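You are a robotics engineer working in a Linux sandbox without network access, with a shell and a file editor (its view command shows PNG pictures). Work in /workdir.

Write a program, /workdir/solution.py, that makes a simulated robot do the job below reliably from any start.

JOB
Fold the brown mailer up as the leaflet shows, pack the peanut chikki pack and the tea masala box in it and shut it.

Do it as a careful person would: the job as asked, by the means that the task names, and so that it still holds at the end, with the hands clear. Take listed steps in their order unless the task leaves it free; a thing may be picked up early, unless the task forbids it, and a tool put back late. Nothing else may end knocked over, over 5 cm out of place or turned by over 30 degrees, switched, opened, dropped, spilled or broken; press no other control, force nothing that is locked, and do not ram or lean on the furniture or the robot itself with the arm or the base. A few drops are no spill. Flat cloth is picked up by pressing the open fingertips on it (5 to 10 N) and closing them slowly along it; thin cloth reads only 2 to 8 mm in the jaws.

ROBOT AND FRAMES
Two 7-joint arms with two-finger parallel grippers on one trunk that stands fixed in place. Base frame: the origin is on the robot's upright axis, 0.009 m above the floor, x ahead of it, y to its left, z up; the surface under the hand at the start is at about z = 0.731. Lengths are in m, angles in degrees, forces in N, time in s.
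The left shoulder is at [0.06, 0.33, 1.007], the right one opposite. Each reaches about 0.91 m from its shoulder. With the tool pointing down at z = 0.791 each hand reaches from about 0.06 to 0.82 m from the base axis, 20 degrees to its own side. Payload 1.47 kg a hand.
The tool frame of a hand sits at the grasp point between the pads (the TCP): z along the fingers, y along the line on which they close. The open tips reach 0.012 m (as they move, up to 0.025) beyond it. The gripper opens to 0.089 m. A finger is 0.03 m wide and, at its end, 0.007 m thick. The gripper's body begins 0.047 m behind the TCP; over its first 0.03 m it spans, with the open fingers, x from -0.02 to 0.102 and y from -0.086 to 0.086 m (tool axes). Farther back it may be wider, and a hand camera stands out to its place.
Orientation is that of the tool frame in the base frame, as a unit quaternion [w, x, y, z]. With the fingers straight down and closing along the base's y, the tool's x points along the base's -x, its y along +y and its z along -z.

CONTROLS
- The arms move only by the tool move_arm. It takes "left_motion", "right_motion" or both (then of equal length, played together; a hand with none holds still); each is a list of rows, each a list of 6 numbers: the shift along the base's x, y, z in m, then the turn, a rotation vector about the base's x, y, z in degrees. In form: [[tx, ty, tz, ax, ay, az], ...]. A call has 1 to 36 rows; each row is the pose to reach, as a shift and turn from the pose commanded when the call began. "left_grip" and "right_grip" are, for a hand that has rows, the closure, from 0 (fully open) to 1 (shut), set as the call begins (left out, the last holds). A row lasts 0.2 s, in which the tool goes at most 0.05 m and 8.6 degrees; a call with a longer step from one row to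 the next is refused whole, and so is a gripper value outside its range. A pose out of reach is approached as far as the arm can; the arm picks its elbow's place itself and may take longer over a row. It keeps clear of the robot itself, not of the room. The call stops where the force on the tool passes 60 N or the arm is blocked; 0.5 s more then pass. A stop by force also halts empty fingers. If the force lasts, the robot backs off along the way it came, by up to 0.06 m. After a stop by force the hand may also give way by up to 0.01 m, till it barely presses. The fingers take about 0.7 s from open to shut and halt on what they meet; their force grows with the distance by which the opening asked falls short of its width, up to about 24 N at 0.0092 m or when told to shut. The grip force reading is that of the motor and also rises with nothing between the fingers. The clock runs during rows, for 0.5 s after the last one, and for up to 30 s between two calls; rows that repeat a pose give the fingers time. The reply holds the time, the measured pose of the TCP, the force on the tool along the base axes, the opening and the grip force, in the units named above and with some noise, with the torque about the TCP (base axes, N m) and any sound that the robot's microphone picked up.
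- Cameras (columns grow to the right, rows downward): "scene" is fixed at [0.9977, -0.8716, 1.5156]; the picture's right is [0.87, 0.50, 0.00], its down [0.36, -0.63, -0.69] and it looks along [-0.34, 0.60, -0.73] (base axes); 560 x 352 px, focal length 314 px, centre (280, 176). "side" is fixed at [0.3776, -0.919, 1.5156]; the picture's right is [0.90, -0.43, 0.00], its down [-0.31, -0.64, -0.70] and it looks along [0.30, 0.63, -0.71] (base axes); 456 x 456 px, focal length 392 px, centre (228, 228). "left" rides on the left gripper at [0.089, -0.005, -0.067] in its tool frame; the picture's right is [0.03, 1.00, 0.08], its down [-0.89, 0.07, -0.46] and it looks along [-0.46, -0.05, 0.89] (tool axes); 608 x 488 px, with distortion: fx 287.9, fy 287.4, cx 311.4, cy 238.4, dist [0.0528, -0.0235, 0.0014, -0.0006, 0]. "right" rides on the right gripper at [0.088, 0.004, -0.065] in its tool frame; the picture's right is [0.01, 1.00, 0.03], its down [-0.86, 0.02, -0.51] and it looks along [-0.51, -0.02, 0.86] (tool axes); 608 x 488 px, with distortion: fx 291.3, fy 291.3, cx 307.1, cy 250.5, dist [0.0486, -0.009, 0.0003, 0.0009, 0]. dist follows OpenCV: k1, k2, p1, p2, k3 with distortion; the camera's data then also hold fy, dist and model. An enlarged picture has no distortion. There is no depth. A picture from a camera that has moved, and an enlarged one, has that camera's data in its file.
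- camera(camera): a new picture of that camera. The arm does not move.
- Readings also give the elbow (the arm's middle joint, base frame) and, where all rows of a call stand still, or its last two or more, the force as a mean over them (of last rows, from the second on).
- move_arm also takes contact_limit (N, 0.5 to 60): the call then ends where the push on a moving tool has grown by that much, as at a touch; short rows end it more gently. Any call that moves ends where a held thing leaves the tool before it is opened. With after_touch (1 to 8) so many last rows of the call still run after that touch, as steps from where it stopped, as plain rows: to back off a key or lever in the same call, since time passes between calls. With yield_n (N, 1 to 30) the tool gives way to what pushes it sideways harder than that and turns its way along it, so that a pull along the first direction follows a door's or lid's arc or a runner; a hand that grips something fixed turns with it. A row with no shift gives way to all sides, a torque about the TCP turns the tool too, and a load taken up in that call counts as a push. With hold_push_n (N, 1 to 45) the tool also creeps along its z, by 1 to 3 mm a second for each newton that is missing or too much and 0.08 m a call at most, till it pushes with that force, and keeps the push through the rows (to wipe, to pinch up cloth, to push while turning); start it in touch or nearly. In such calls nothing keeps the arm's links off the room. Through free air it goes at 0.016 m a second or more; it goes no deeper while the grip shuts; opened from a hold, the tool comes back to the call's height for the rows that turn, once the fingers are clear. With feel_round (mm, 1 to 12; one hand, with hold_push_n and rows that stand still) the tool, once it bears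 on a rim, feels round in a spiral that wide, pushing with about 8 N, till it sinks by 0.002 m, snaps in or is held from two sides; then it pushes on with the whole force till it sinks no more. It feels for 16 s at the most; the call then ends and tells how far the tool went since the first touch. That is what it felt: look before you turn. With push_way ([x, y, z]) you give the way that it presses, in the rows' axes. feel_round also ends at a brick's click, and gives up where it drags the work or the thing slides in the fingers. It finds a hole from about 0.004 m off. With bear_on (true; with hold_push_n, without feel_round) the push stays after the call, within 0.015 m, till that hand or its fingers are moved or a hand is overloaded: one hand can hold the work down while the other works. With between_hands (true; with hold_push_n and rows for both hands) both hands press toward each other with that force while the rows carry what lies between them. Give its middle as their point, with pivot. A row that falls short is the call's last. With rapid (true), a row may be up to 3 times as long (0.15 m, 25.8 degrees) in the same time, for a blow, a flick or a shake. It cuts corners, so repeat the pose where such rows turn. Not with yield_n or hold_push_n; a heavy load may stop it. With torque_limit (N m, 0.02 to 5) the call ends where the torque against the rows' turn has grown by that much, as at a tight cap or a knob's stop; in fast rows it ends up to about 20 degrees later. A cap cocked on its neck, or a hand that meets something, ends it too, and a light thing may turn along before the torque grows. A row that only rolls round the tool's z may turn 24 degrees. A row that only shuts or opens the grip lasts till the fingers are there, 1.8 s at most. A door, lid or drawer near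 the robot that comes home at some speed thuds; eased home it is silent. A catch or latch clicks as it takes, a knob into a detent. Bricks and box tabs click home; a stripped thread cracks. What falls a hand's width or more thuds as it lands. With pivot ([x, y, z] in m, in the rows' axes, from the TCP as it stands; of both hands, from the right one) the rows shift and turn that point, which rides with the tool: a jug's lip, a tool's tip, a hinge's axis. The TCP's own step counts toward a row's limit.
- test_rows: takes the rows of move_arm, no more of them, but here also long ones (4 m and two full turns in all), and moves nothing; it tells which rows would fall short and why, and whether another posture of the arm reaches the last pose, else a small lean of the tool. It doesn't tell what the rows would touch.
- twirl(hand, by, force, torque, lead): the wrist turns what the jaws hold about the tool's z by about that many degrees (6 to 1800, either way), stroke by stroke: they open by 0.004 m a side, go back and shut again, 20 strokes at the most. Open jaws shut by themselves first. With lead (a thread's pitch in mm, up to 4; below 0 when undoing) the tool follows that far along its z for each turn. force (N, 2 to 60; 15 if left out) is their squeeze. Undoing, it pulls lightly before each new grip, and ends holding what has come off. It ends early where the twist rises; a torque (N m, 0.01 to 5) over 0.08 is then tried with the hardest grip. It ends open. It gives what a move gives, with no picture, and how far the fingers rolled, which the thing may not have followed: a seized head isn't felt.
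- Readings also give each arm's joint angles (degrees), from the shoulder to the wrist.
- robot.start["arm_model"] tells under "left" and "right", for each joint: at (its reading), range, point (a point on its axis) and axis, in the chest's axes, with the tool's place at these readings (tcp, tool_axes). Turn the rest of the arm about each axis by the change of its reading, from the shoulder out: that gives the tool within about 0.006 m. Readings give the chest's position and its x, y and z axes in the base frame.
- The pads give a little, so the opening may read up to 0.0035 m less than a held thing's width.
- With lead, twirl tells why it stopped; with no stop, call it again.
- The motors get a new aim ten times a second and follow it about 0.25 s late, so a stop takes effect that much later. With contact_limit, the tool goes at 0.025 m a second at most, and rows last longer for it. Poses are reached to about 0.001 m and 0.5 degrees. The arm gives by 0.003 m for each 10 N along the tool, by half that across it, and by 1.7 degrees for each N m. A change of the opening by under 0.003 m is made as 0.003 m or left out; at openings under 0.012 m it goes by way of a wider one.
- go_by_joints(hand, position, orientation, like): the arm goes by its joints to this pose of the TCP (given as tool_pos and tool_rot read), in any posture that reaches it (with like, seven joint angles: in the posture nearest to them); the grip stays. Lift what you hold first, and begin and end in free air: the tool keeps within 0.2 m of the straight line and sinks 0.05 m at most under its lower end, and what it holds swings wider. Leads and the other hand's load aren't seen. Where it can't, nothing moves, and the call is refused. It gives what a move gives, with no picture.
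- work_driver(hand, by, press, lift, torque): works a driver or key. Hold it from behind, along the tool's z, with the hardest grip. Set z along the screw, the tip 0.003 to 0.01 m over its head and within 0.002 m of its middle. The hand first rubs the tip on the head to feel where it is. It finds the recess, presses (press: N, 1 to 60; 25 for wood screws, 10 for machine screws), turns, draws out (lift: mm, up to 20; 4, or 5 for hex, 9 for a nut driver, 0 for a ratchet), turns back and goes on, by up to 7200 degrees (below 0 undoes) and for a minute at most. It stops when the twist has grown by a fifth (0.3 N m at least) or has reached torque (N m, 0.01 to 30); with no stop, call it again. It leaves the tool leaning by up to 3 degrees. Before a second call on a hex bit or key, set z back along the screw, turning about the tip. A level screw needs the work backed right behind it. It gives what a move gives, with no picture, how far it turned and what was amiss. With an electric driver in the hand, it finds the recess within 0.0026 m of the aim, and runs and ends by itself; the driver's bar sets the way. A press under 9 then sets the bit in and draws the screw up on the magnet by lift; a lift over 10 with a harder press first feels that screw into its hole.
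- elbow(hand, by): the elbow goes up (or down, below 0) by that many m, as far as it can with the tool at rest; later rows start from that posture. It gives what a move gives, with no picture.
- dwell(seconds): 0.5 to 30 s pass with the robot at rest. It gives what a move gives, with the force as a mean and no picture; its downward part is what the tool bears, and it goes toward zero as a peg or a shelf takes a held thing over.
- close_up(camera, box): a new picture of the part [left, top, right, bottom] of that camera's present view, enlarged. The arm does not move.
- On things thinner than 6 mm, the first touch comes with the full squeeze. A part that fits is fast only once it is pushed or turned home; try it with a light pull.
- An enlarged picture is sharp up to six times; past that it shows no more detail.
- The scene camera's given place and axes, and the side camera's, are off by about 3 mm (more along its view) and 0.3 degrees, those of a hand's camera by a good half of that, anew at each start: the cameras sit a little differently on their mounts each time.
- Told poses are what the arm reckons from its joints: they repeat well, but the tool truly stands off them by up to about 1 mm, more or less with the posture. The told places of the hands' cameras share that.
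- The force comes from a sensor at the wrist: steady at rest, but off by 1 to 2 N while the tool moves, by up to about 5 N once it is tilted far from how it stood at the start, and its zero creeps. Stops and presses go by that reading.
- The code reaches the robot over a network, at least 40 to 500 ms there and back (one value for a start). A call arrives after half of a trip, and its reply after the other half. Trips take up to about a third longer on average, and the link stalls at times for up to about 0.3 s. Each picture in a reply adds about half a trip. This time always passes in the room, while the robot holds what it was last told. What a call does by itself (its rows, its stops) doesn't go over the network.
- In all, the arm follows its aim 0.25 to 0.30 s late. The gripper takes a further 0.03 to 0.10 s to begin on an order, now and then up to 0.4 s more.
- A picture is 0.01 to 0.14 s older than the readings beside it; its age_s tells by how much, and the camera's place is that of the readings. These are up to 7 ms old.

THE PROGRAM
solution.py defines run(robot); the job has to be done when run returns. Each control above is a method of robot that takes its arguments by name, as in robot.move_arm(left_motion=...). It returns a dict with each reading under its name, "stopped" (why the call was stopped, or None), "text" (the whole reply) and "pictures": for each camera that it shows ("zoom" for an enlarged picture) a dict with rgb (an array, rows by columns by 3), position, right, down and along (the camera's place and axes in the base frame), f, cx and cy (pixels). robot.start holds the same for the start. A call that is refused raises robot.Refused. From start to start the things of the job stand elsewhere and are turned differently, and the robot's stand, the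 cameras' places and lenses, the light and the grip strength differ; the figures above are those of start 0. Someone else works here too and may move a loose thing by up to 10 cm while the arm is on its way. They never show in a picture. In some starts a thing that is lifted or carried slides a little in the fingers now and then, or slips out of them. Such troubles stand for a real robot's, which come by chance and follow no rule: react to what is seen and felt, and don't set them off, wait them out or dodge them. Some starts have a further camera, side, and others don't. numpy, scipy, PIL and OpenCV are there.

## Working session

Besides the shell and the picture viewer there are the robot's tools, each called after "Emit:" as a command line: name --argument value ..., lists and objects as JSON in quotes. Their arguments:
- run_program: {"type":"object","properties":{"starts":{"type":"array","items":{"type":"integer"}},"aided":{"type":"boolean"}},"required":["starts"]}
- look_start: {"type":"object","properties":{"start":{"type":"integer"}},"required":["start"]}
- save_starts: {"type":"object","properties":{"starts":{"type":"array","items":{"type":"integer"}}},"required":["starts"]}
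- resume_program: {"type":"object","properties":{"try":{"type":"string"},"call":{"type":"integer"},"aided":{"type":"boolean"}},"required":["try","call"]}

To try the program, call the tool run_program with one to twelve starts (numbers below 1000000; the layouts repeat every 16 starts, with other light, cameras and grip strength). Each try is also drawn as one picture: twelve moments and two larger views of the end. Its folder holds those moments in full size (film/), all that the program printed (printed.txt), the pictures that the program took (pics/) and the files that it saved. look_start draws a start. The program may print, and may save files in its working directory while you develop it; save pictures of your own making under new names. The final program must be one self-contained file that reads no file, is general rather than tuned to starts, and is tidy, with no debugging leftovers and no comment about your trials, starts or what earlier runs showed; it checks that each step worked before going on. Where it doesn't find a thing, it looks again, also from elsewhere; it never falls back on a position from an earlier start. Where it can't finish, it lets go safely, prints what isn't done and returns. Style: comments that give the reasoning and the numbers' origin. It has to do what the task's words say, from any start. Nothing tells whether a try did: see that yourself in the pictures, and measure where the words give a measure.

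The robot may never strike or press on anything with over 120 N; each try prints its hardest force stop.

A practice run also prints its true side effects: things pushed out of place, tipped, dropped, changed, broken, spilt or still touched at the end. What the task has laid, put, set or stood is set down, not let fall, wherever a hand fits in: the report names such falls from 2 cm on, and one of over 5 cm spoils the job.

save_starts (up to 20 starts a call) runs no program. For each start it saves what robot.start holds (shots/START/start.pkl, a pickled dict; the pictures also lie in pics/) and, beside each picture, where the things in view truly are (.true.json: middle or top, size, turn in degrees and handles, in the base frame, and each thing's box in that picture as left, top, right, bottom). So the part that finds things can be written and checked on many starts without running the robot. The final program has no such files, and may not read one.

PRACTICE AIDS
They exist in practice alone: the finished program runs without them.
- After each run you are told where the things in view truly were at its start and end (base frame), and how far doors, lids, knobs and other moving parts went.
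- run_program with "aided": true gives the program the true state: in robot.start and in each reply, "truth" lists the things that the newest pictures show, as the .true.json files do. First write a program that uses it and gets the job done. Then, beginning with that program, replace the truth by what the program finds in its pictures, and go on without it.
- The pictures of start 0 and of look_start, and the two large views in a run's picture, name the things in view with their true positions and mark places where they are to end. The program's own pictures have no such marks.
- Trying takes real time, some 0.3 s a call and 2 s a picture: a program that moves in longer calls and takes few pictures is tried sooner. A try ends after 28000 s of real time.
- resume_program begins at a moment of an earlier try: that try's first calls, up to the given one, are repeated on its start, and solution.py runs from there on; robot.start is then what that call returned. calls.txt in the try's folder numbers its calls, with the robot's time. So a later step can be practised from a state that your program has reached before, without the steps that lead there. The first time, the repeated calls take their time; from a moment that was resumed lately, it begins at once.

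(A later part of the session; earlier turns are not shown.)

Emit:
run_program --starts '[29,96,105,106,107,108]' --aided true

```text
start 29: the program ran to its end; ended at 1247 s after 534 calls; force stops 0; side effects: none; picture: runs/041_start29/film.png
truly, at the start (base frame, m): brown mailer middle [0.589, -0.074, 0.739], turned -73.0 degrees; peanut chikki pack middle [0.679, 0.268, 0.746], turned -116.0 degrees; brown mailer inside top [0.593, -0.073, 0.74], turned -73.0 degrees; tea masala box middle [0.689, -0.37, 0.748], turned -66.0 degrees; brown mailer left inner wall middle [0.531, 0.111, 0.739], turned to 0.0 degrees (shut 90.0, open 0.0); brown mailer right front ear middle [0.542, -0.208, 0.739], turned to -0.0 degrees (shut 90.0, open 0.0); brown mailer left wall top middle [0.541, 0.079, 0.739], turned to 0.0 degrees (shut 90.0, open 0.0); brown mailer right inner wall middle [0.646, -0.259, 0.739], turned to 0.0 degrees (shut 90.0, open 0.0); brown mailer right wall top middle [0.636, -0.227, 0.739], turned to 0.0 degrees (shut 90.0, open 0.0); brown mailer left back ear middle [0.635, 0.06, 0.739], turned to 0.0 degrees (shut 90.0, open 0.0); brown mailer left outer wall middle [0.552, 0.045, 0.739], turned to -0.0 degrees (shut 90.0, open 0.0); brown mailer right outer wall middle [0.626, -0.193, 0.739], turned to -0.0 degrees (shut 90.0, open 0.0); brown mailer left lid wing middle [0.719, 0.077, 0.739], turned to 0.0 degrees (shut 90.0, open 0.0); brown mailer front wall middle [0.507, -0.099, 0.739], turned to -0.0 degrees (shut 90.0, open 0.0); brown mailer left front ear middle [0.475, 0.01, 0.739], turned to -0.0 degrees (shut 90.0, open 0.0); cleaner bottle middle [0.802, 0.41, 0.863], turned -23.0 degrees
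truly, at the end (base frame, m): brown mailer middle [0.583, -0.059, 0.739], turned -88.0 degrees; peanut chikki pack middle [0.592, -0.092, 0.749], turned -178.0 degrees; brown mailer inside top [0.587, -0.059, 0.74], turned -88.0 degrees; tea masala box middle [0.589, -0.024, 0.751], turned 4.0 degrees; brown mailer right wall top middle [0.587, -0.149, 0.802], turned to 93.5 degrees (shut 90.0, open 0.0); brown mailer left wall top middle [0.579, 0.031, 0.802], turned to 91.2 degrees (shut 90.0, open 0.0); brown mailer right front ear middle [0.556, -0.15, 0.769], turned to 89.5 degrees (shut 90.0, open 0.0); brown mailer right outer wall middle [0.587, -0.152, 0.771], turned to 89.6 degrees (shut 90.0, open 0.0); brown mailer right lid wing middle [0.586, -0.14, 0.779], turned to 91.0 degrees (shut 90.0, open 0.0); brown mailer right inner wall middle [0.586, -0.145, 0.771], turned to 85.9 degrees (shut 90.0, open 0.0); brown mailer left lid wing middle [0.579, 0.022, 0.779], turned to 91.9 degrees (shut 90.0, open 0.0); brown mailer left front ear middle [0.548, 0.03, 0.769], turned to 89.5 degrees (shut 90.0, open 0.0); brown mailer right back ear middle [0.616, -0.148, 0.769], turned to 89.5 degrees (shut 90.0, open 0.0); brown mailer left outer wall middle [0.579, 0.035, 0.771], turned to 89.6 degrees (shut 90.0, open 0.0); brown mailer left inner wall middle [0.579, 0.027, 0.771], turned to 88.2 degrees (shut 90.0, open 0.0); brown mailer lid middle [0.583, -0.059, 0.802], turned to 88.4 degrees (shut 90.0, open 0.0)
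truly, parts that move: brown mailer left inner wall turns from 90 (shut) to 0 (open) degrees: 0 at the start, 0 to 109.1 on the way, 88.2 at the end; brown mailer right front ear turns from 90 (shut) to 0 (open) degrees: -0 at the start, -0 to 162.5 on the way, 89.5 at the end; brown mailer left wall top turns from 90 (shut) to 0 (open) degrees: 0 at the start, 0 to 98.9 on the way, 91.2 at the end; brown mailer right inner wall turns from 90 (shut) to 0 (open) degrees: 0 at the start, 0 to 117.5 on the way, 85.9 at the end; brown mailer right wall top turns from 90 (shut) to 0 (open) degrees: 0 at the start, 0 to 94.6 on the way, 93.5 at the end; brown mailer left back ear turns from 90 (shut) to 0 (open) degrees: 0 at the start, 0 to 154.4 on the way, 89.5 at the end; brown mailer left outer wall turns from 90 (shut) to 0 (open) degrees: -0 at the start, -0 to 90.4 on the way, 89.6 at the end; brown mailer right outer wall turns from 90 (shut) to 0 (open) degrees: -0 at the start, -0 to 101.3 on the way, 89.6 at the end

start 96: the program ran to its end; ended at 1301 s after 526 calls; force stops 0; side effects: none; picture: runs/041_start96/film.png
truly, at the start (base frame, m): brown mailer middle [0.58, -0.034, 0.732], turned -87.0 degrees; peanut chikki pack middle [0.659, 0.258, 0.74], turned -74.0 degrees; brown mailer inside top [0.584, -0.034, 0.734], turned -87.0 degrees; tea masala box middle [0.681, -0.282, 0.741], turned -124.0 degrees; jaggery canister middle [0.679, -0.603, 0.783], turned 165.0 degrees
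truly, at the end (base frame, m): brown mailer middle [0.572, -0.02, 0.732], turned -93.0 degrees; peanut chikki pack middle [0.574, -0.054, 0.743], turned 176.0 degrees; brown mailer inside top [0.576, -0.021, 0.734], turned -93.0 degrees; tea masala box middle [0.586, 0.012, 0.744], turned -2.0 degrees; brown mailer right wall top middle [0.567, -0.111, 0.795], turned to 93.6 degrees (shut 90.0, open 0.0); brown mailer left wall top middle [0.576, 0.07, 0.795], turned to 91.9 degrees (shut 90.0, open 0.0); brown mailer right front ear middle [0.537, -0.109, 0.763], turned to 89.5 degrees (shut 90.0, open 0.0); brown mailer right outer wall middle [0.567, -0.114, 0.764], turned to 89.6 degrees (shut 90.0, open 0.0); brown mailer right lid wing middle [0.568, -0.102, 0.772], turned to 90.8 degrees (shut 90.0, open 0.0); brown mailer right inner wall middle [0.567, -0.107, 0.764], turned to 85.8 degrees (shut 90.0, open 0.0); brown mailer left lid wing middle [0.576, 0.061, 0.772], turned to 92.3 degrees (shut 90.0, open 0.0); brown mailer left front ear middle [0.546, 0.071, 0.763], turned to 89.5 degrees (shut 90.0, open 0.0); brown mailer right back ear middle [0.597, -0.112, 0.762], turned to 89.5 degrees (shut 90.0, open 0.0); brown mailer left outer wall middle [0.576, 0.073, 0.764], turned to 89.6 degrees (shut 90.0, open 0.0); brown mailer left inner wall middle [0.576, 0.066, 0.764], turned to 87.4 degrees (shut 90.0, open 0.0); brown mailer lid middle [0.572, -0.02, 0.795], turned to 89.5 degrees (shut 90.0, open 0.0)
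truly, parts that move: brown mailer right front ear turns from 90 (shut) to 0 (open) degrees: -0 at the start, -0 to 163.3 on the way, 89.5 at the end; brown mailer right inner wall turns from 90 (shut) to 0 (open) degrees: 0 at the start, 0 to 108.9 on the way, 85.8 at the end; brown mailer right wall top turns from 90 (shut) to 0 (open) degrees: 0 at the start, 0 to 94.9 on the way, 93.6 at the end; brown mailer right outer wall turns from 90 (shut) to 0 (open) degrees: -0 at the start, -0 to 101.3 on the way, 89.6 at the end; brown mailer front wall turns from 90 (shut) to 0 (open) degrees: -0 at the start, -0 to 129.7 on the way, 89.2 at the end; brown mailer right back ear turns from 90 (shut) to 0 (open) degrees: 0 at the start, 0 to 159.2 on the way, 89.5 at the end; brown mailer left wall top turns from 90 (shut) to 0 (open) degrees: 0 at the start, 0 to 99 on the way, 91.9 at the end; brown mailer left inner wall turns from 90 (shut) to 0 (open) degrees: 0 at the start, 0 to 108.9 on the way, 87.4 at the end

start 105: the program ran to its end; ended at 428 s after 209 calls; force stops 0; side effects: none; picture: runs/041_start105/film.png
truly, at the start (base frame, m): brown mailer middle [0.563, -0.044, 0.748], turned -97.0 degrees; peanut chikki pack middle [0.698, -0.33, 0.756], turned -126.0 degrees; brown mailer inside top [0.567, -0.044, 0.75], turned -97.0 degrees; tea masala box middle [0.592, 0.289, 0.756], turned -89.0 degrees; brown mailer right inner wall middle [0.54, -0.237, 0.748], turned to 0.0 degrees (shut 90.0, open 0.0); brown mailer right wall top middle [0.544, -0.203, 0.748], turned to 0.0 degrees (shut 90.0, open 0.0); brown mailer right outer wall middle [0.548, -0.168, 0.748], turned to -0.0 degrees (shut 90.0, open 0.0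); brown mailer right back ear middle [0.633, -0.167, 0.748], turned to 0.0 degrees (shut 90.0, open 0.0); brown mailer right front ear middle [0.466, -0.147, 0.748], turned to -0.0 degrees (shut 90.0, open 0.0); brown mailer right lid wing middle [0.719, -0.169, 0.748], turned to 0.0 degrees (shut 90.0, open 0.0); brown mailer back wall middle [0.648, -0.054, 0.748], turned to -0.0 degrees (shut 90.0, open 0.0); brown mailer front wall middle [0.479, -0.034, 0.748], turned to -0.0 degrees (shut 90.0, open 0.0); brown mailer lid middle [0.732, -0.064, 0.748], turned to -0.0 degrees (shut 90.0, open 0.0); brown mailer tuck flap middle [0.811, -0.074, 0.748], turned to -0.0 degrees (shut 90.0, open 0.0); brown mailer left back ear middle [0.66, 0.059, 0.748], turned to 0.0 degrees (shut 90.0, open 0.0); brown mailer left outer wall middle [0.578, 0.08, 0.748], turned to -0.0 degrees (shut 90.0, open 0.0)
truly, at the end (base frame, m): brown mailer middle [0.567, -0.022, 0.748], turned -90.0 degrees; peanut chikki pack middle [0.659, -0.347, 0.756], turned -126.0 degrees; brown mailer inside top [0.571, -0.022, 0.75], turned -90.0 degrees; tea masala box middle [0.649, 0.27, 0.756], turned -88.0 degrees; brown mailer left lid wing middle [0.659, 0.083, 0.857], turned to 0.6 degrees (shut 90.0, open 0.0); brown mailer left inner wall middle [0.568, 0.172, 0.748], turned to -0.0 degrees (shut 90.0, open 0.0); brown mailer left front ear middle [0.484, 0.092, 0.748], turned to 0.6 degrees (shut 90.0, open 0.0); brown mailer left wall top middle [0.568, 0.138, 0.748], turned to -0.0 degrees (shut 90.0, open 0.0); brown mailer left outer wall middle [0.568, 0.103, 0.748], turned to 0.1 degrees (shut 90.0, open 0.0); brown mailer left back ear middle [0.631, 0.091, 0.777], turned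 to 0.3 degrees (shut 90.0, open 0.0); brown mailer tuck flap middle [0.686, -0.023, 0.933], turned to 0.2 degrees (shut 90.0, open 0.0); brown mailer lid middle [0.659, -0.023, 0.857], turned to -1.3 degrees (shut 90.0, open 0.0); brown mailer front wall middle [0.482, -0.022, 0.748], turned to 0.0 degrees (shut 90.0, open 0.0); brown mailer back wall middle [0.631, -0.023, 0.778], turned to 71.5 degrees (shut 90.0, open 0.0)
truly, parts that move: brown mailer right inner wall turns from 90 (shut) to 0 (open) degrees: 0 at the start, 0 to 0 on the way, -0 at the end; brown mailer right wall top turns from 90 (shut) to 0 (open) degrees: 0 at the start, 0 to 0 on the way, -0 at the end; brown mailer right outer wall turns from 90 (shut) to 0 (open) degrees: -0 at the start, -0 to 0.4 on the way, 0 at the end; brown mailer right back ear turns from 90 (shut) to 0 (open) degrees: 0 at the start, 0 to 0.1 on the way, 0 at the end; brown mailer right front ear turns from 90 (shut) to 0 (open) degrees: -0 at the start, -0 to -0 on the way, 0 at the end; brown mailer right lid wing turns from 90 (shut) to 0 (open) degrees: 0 at the start, -21.1 to 56.2 on the way, 0.9 at the end; brown mailer back wall turns from 90 (shut) to 0 (open) degrees: -0 at the start, -0 to 131.1 on the way, 71.5 at the end; brown mailer front wall turns from 90 (shut) to 0 (open) degrees: -0 at the start, -0 to 1.3 on the way, 0 at the end
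Trying the front wall again: the front wall slipped off the pad.
Stopped, as the table is not in view. Not done: folding the mailer up, packing it, shutting it.

start 106: the program ran to its end; ended at 1138 s after 525 calls; force stops 0; side effects: none; picture: runs/041_start106/film.png
truly, at the start (base frame, m): brown mailer middle [0.595, 0.019, 0.742], turned -90.0 degrees; peanut chikki pack middle [0.676, 0.361, 0.749], turned -72.0 degrees; brown mailer inside top [0.599, 0.019, 0.744], turned -90.0 degrees; tea masala box middle [0.723, -0.296, 0.75], turned -81.0 degrees; steel tumbler middle [0.628, 0.526, 0.793], turned 88.0 degrees; brown mailer right front ear middle [0.511, -0.095, 0.742], turned to -0.0 degrees (shut 90.0, open 0.0); brown mailer right inner wall middle [0.595, -0.175, 0.742], turned to 0.0 degrees (shut 90.0, open 0.0); brown mailer right wall top middle [0.595, -0.141, 0.742], turned to 0.0 degrees (shut 90.0, open 0.0); brown mailer right outer wall middle [0.595, -0.106, 0.742], turned to -0.0 degrees (shut 90.0, open 0.0); brown mailer front wall middle [0.51, 0.019, 0.742], turned to -0.0 degrees (shut 90.0, open 0.0); brown mailer right back ear middle [0.679, -0.095, 0.742], turned to 0.0 degrees (shut 90.0, open 0.0)
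truly, at the end (base frame, m): brown mailer middle [0.589, 0.002, 0.742], turned -95.0 degrees; peanut chikki pack middle [0.588, -0.032, 0.752], turned 174.0 degrees; brown mailer inside top [0.593, 0.002, 0.744], turned -95.0 degrees; tea masala box middle [0.603, 0.035, 0.753], turned -4.0 degrees; brown mailer right wall top middle [0.581, -0.088, 0.805], turned to 89.5 degrees (shut 90.0, open 0.0); brown mailer left wall top middle [0.597, 0.092, 0.805], turned to 91.1 degrees (shut 90.0, open 0.0); brown mailer right front ear middle [0.55, -0.085, 0.773], turned to 89.5 degrees (shut 90.0, open 0.0); brown mailer right outer wall middle [0.58, -0.091, 0.774], turned to 89.6 degrees (shut 90.0, open 0.0); brown mailer right lid wing middle [0.582, -0.08, 0.782], turned to 89.0 degrees (shut 90.0, open 0.0); brown mailer right inner wall middle [0.581, -0.084, 0.774], turned to 89.9 degrees (shut 90.0, open 0.0); brown mailer left lid wing middle [0.596, 0.084, 0.782], turned to 90.0 degrees (shut 90.0, open 0.0); brown mailer left front ear middle [0.567, 0.095, 0.773], turned to 89.5 degrees (shut 90.0, open 0.0); brown mailer right back ear middle [0.61, -0.09, 0.772], turned to 89.5 degrees (shut 90.0, open 0.0); brown mailer left outer wall middle [0.597, 0.095, 0.774], turned to 89.6 degrees (shut 90.0, open 0.0); brown mailer lid middle [0.589, 0.002, 0.805], turned to 89.2 degrees (shut 90.0, open 0.0); brown mailer left inner wall middle [0.597, 0.088, 0.774], turned to 88.2 degrees (shut 90.0, open 0.0)
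truly, parts that move: brown mailer right front ear turns from 90 (shut) to 0 (open) degrees: -0 at the start, -0 to 161.8 on the way, 89.5 at the end; brown mailer right inner wall turns from 90 (shut) to 0 (open) degrees: 0 at the start, 0 to 112.2 on the way, 89.9 at the end; brown mailer right wall top turns from 90 (shut) to 0 (open) degrees: 0 at the start, 0 to 90.6 on the way, 89.5 at the end; brown mailer right outer wall turns from 90 (shut) to 0 (open) degrees: -0 at the start, -0 to 100.7 on the way, 89.6 at the end; brown mailer front wall turns from 90 (shut) to 0 (open) degrees: -0 at the start, -0 to 127.4 on the way, 89.2 at the end; brown mailer right back ear turns from 90 (shut) to 0 (open) degrees: 0 at the start, 0 to 159.6 on the way, 89.5 at the end; brown mailer left outer wall turns from 90 (shut) to 0 (open) degrees: -0 at the start, -0 to 90.4 on the way, 89.6 at the end; brown mailer left front ear turns from 90 (shut) to 0 (open) degrees: -0 at the start, -0 to 156.8 on the way, 89.5 at the end

start 107: the program ran to its end; ended at 1256 s after 555 calls; force stops 0; side effects: none; picture: runs/041_start107/film.png
truly, at the start (base frame, m): brown mailer middle [0.581, -0.009, 0.739], turned -106.0 degrees; peanut chikki pack middle [0.739, -0.256, 0.747], turned -125.0 degrees; brown mailer inside top [0.585, -0.01, 0.74], turned -106.0 degrees; tea masala box middle [0.622, 0.304, 0.747], turned -99.0 degrees; brown mailer left front ear middle [0.533, 0.124, 0.739], turned to -0.0 degrees (shut 90.0, open 0.0); brown mailer left wall top middle [0.626, 0.144, 0.739], turned to 0.0 degrees (shut 90.0, open 0.0); brown mailer left inner wall middle [0.636, 0.177, 0.739], turned to 0.0 degrees (shut 90.0, open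 0.0); brown mailer left outer wall middle [0.617, 0.111, 0.739], turned to -0.0 degrees (shut 90.0, open 0.0); brown mailer front wall middle [0.5, 0.015, 0.739], turned to -0.0 degrees (shut 90.0, open 0.0); brown mailer left back ear middle [0.694, 0.076, 0.739], turned to 0.0 degrees (shut 90.0, open 0.0); brown mailer back wall middle [0.664, -0.033, 0.739], turned to -0.0 degrees (shut 90.0, open 0.0); brown mailer right front ear middle [0.469, -0.095, 0.739], turned to -0.0 degrees (shut 90.0, open 0.0); steel tumbler middle [0.571, 0.508, 0.79], turned 6.0 degrees; brown mailer left lid wing middle [0.774, 0.044, 0.739], turned to 0.0 degrees (shut 90.0, open 0.0); brown mailer right outer wall middle [0.546, -0.129, 0.739], turned to -0.0 degrees (shut 90.0, open 0.0); tamarind canister middle [0.75, -0.529, 0.787], turned -71.0 degrees
truly, at the end (base frame, m): brown mailer middle [0.565, 0.005, 0.739], turned -91.0 degrees; peanut chikki pack middle [0.569, 0.04, 0.75], turned -1.0 degrees; brown mailer inside top [0.569, 0.005, 0.74], turned -91.0 degrees; tea masala box middle [0.574, -0.029, 0.75], turned 179.0 degrees; brown mailer right wall top middle [0.563, -0.085, 0.801], turned to 92.8 degrees (shut 90.0, open 0.0); brown mailer left wall top middle [0.567, 0.096, 0.802], turned to 89.2 degrees (shut 90.0, open 0.0); brown mailer right front ear middle [0.532, -0.084, 0.769], turned to 89.5 degrees (shut 90.0, open 0.0); brown mailer right outer wall middle [0.563, -0.088, 0.77], turned to 89.6 degrees (shut 90.0, open 0.0); brown mailer right lid wing middle [0.564, -0.076, 0.778], turned to 90.4 degrees (shut 90.0, open 0.0); brown mailer right inner wall middle [0.563, -0.081, 0.77], turned to 86.5 degrees (shut 90.0, open 0.0); brown mailer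 left lid wing middle [0.567, 0.087, 0.778], turned to 92.0 degrees (shut 90.0, open 0.0); brown mailer left front ear middle [0.537, 0.096, 0.769], turned to 89.5 degrees (shut 90.0, open 0.0); brown mailer left outer wall middle [0.567, 0.099, 0.77], turned to 89.6 degrees (shut 90.0, open 0.0); brown mailer left inner wall middle [0.567, 0.092, 0.771], turned to 90.1 degrees (shut 90.0, open 0.0); brown mailer right back ear middle [0.592, -0.085, 0.768], turned to 89.5 degrees (shut 90.0, open 0.0); brown mailer lid middle [0.565, 0.005, 0.801], turned to 89.7 degrees (shut 90.0, open 0.0)
truly, parts that move: brown mailer left front ear turns from 90 (shut) to 0 (open) degrees: -0 at the start, -0 to 161.4 on the way, 89.5 at the end; brown mailer left wall top turns from 90 (shut) to 0 (open) degrees: 0 at the start, 0 to 93.7 on the way, 89.2 at the end; brown mailer left inner wall turns from 90 (shut) to 0 (open) degrees: 0 at the start, 0 to 110.7 on the way, 90.1 at the end; brown mailer left outer wall turns from 90 (shut) to 0 (open) degrees: -0 at the start, -0 to 100.5 on the way, 89.6 at the end; brown mailer front wall turns from 90 (shut) to 0 (open) degrees: -0 at the start, -0 to 130.4 on the way, 89.2 at the end; brown mailer left back ear turns from 90 (shut) to 0 (open) degrees: 0 at the start, 0 to 159.2 on the way, 89.5 at the end; brown mailer back wall turns from 90 (shut) to 0 (open) degrees: -0 at the start, -0 to 130.5 on the way, 91.2 at the end; brown mailer right front ear turns from 90 (shut) to 0 (open) degrees: -0 at the start, -0 to 157.6 on the way, 89.5 at the end

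start 108: the program ran to its end; ended at 1374 s after 574 calls; force stops 0; side effects: none; picture: runs/041_start108/film.png
truly, at the start (base frame, m): brown mailer middle [0.593, -0.021, 0.738], turned -80.0 degrees; peanut chikki pack middle [0.574, -0.325, 0.744], turned -109.0 degrees; brown mailer inside top [0.596, -0.02, 0.739], turned -80.0 degrees; tea masala box middle [0.658, 0.285, 0.746], turned -80.0 degrees; brown mailer right front ear middle [0.53, -0.147, 0.738], turned to -0.0 degrees (shut 90.0, open 0.0); brown mailer right inner wall middle [0.627, -0.212, 0.738], turned to 0.0 degrees (shut 90.0, open 0.0); brown mailer right wall top middle [0.621, -0.178, 0.738], turned to 0.0 degrees (shut 90.0, open 0.0); brown mailer right outer wall middle [0.615, -0.144, 0.738], turned to -0.0 degrees (shut 90.0, open 0.0); brown mailer front wall middle [0.509, -0.036, 0.738], turned to 0.0 degrees (shut 90.0, open 0.0); brown mailer right back ear middle [0.695, -0.118, 0.738], turned to 0.0 degrees (shut 90.0, open 0.0); brown mailer back wall middle [0.677, -0.005, 0.738], turned to -0.0 degrees (shut 90.0, open 0.0); brown mailer left front ear middle [0.49, 0.077, 0.738], turned to -0.0 degrees (shut 90.0, open 0.0); brown mailer right lid wing middle [0.778, -0.094, 0.738], turned to 0.0 degrees (shut 90.0, open 0.0); brown mailer left outer wall middle [0.57, 0.103, 0.738], turned to -0.0 degrees (shut 90.0, open 0.0)
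truly, at the end (base frame, m): brown mailer middle [0.585, -0.014, 0.738], turned -90.0 degrees; peanut chikki pack middle [0.588, 0.019, 0.747], turned 0.0 degrees; brown mailer inside top [0.589, -0.014, 0.739], turned -90.0 degrees; tea masala box middle [0.594, -0.048, 0.749], turned 179.0 degrees; brown mailer right wall top middle [0.585, -0.105, 0.801], turned to 91.0 degrees (shut 90.0, open 0.0); brown mailer left wall top middle [0.585, 0.076, 0.801], turned to 91.8 degrees (shut 90.0, open 0.0); brown mailer right front ear middle [0.554, -0.104, 0.768], turned to 89.8 degrees (shut 90.0, open 0.0); brown mailer right outer wall middle [0.585, -0.108, 0.769], turned to 89.6 degrees (shut 90.0, open 0.0); brown mailer right lid wing middle [0.585, -0.096, 0.777], turned to 90.1 degrees (shut 90.0, open 0.0); brown mailer right inner wall middle [0.585, -0.101, 0.77], turned to 88.3 degrees (shut 90.0, open 0.0); brown mailer left lid wing middle [0.585, 0.067, 0.777], turned to 91.3 degrees (shut 90.0, open 0.0); brown mailer left front ear middle [0.554, 0.076, 0.768], turned to 89.5 degrees (shut 90.0, open 0.0); brown mailer left outer wall middle [0.585, 0.079, 0.769], turned to 89.6 degrees (shut 90.0, open 0.0); brown mailer left inner wall middle [0.585, 0.072, 0.769], turned to 87.5 degrees (shut 90.0, open 0.0); brown mailer right back ear middle [0.614, -0.104, 0.767], turned to 89.7 degrees (shut 90.0, open 0.0); brown mailer lid middle [0.585, -0.014, 0.8], turned to 89.7 degrees (shut 90.0, open 0.0)
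truly, parts that move: brown mailer right front ear turns from 90 (shut) to 0 (open) degrees: -0 at the start, -0 to 161.6 on the way, 89.8 at the end; brown mailer right inner wall turns from 90 (shut) to 0 (open) degrees: 0 at the start, 0 to 109.5 on the way, 88.3 at the end; brown mailer right wall top turns from 90 (shut) to 0 (open) degrees: 0 at the start, 0 to 98.6 on the way, 91 at the end; brown mailer right outer wall turns from 90 (shut) to 0 (open) degrees: -0 at the start, -0 to 101.1 on the way, 89.6 at the end; brown mailer front wall turns from 90 (shut) to 0 (open) degrees: 0 at the start, 0 to 129.7 on the way, 89.2 at the end; brown mailer right back ear turns from 90 (shut) to 0 (open) degrees: 0 at the start, 0 to 159 on the way, 89.7 at the end; brown mailer back wall turns from 90 (shut) to 0 (open) degrees: -0 at the start, -0 to 130.8 on the way, 91.1 at the end; brown mailer left front ear turns from 90 (shut) to 0 (open) degrees: -0 at the start, -0 to 155.3 on the way, 89.5 at the end
Trying the front wall again: the front wall slipped off the pad.
```

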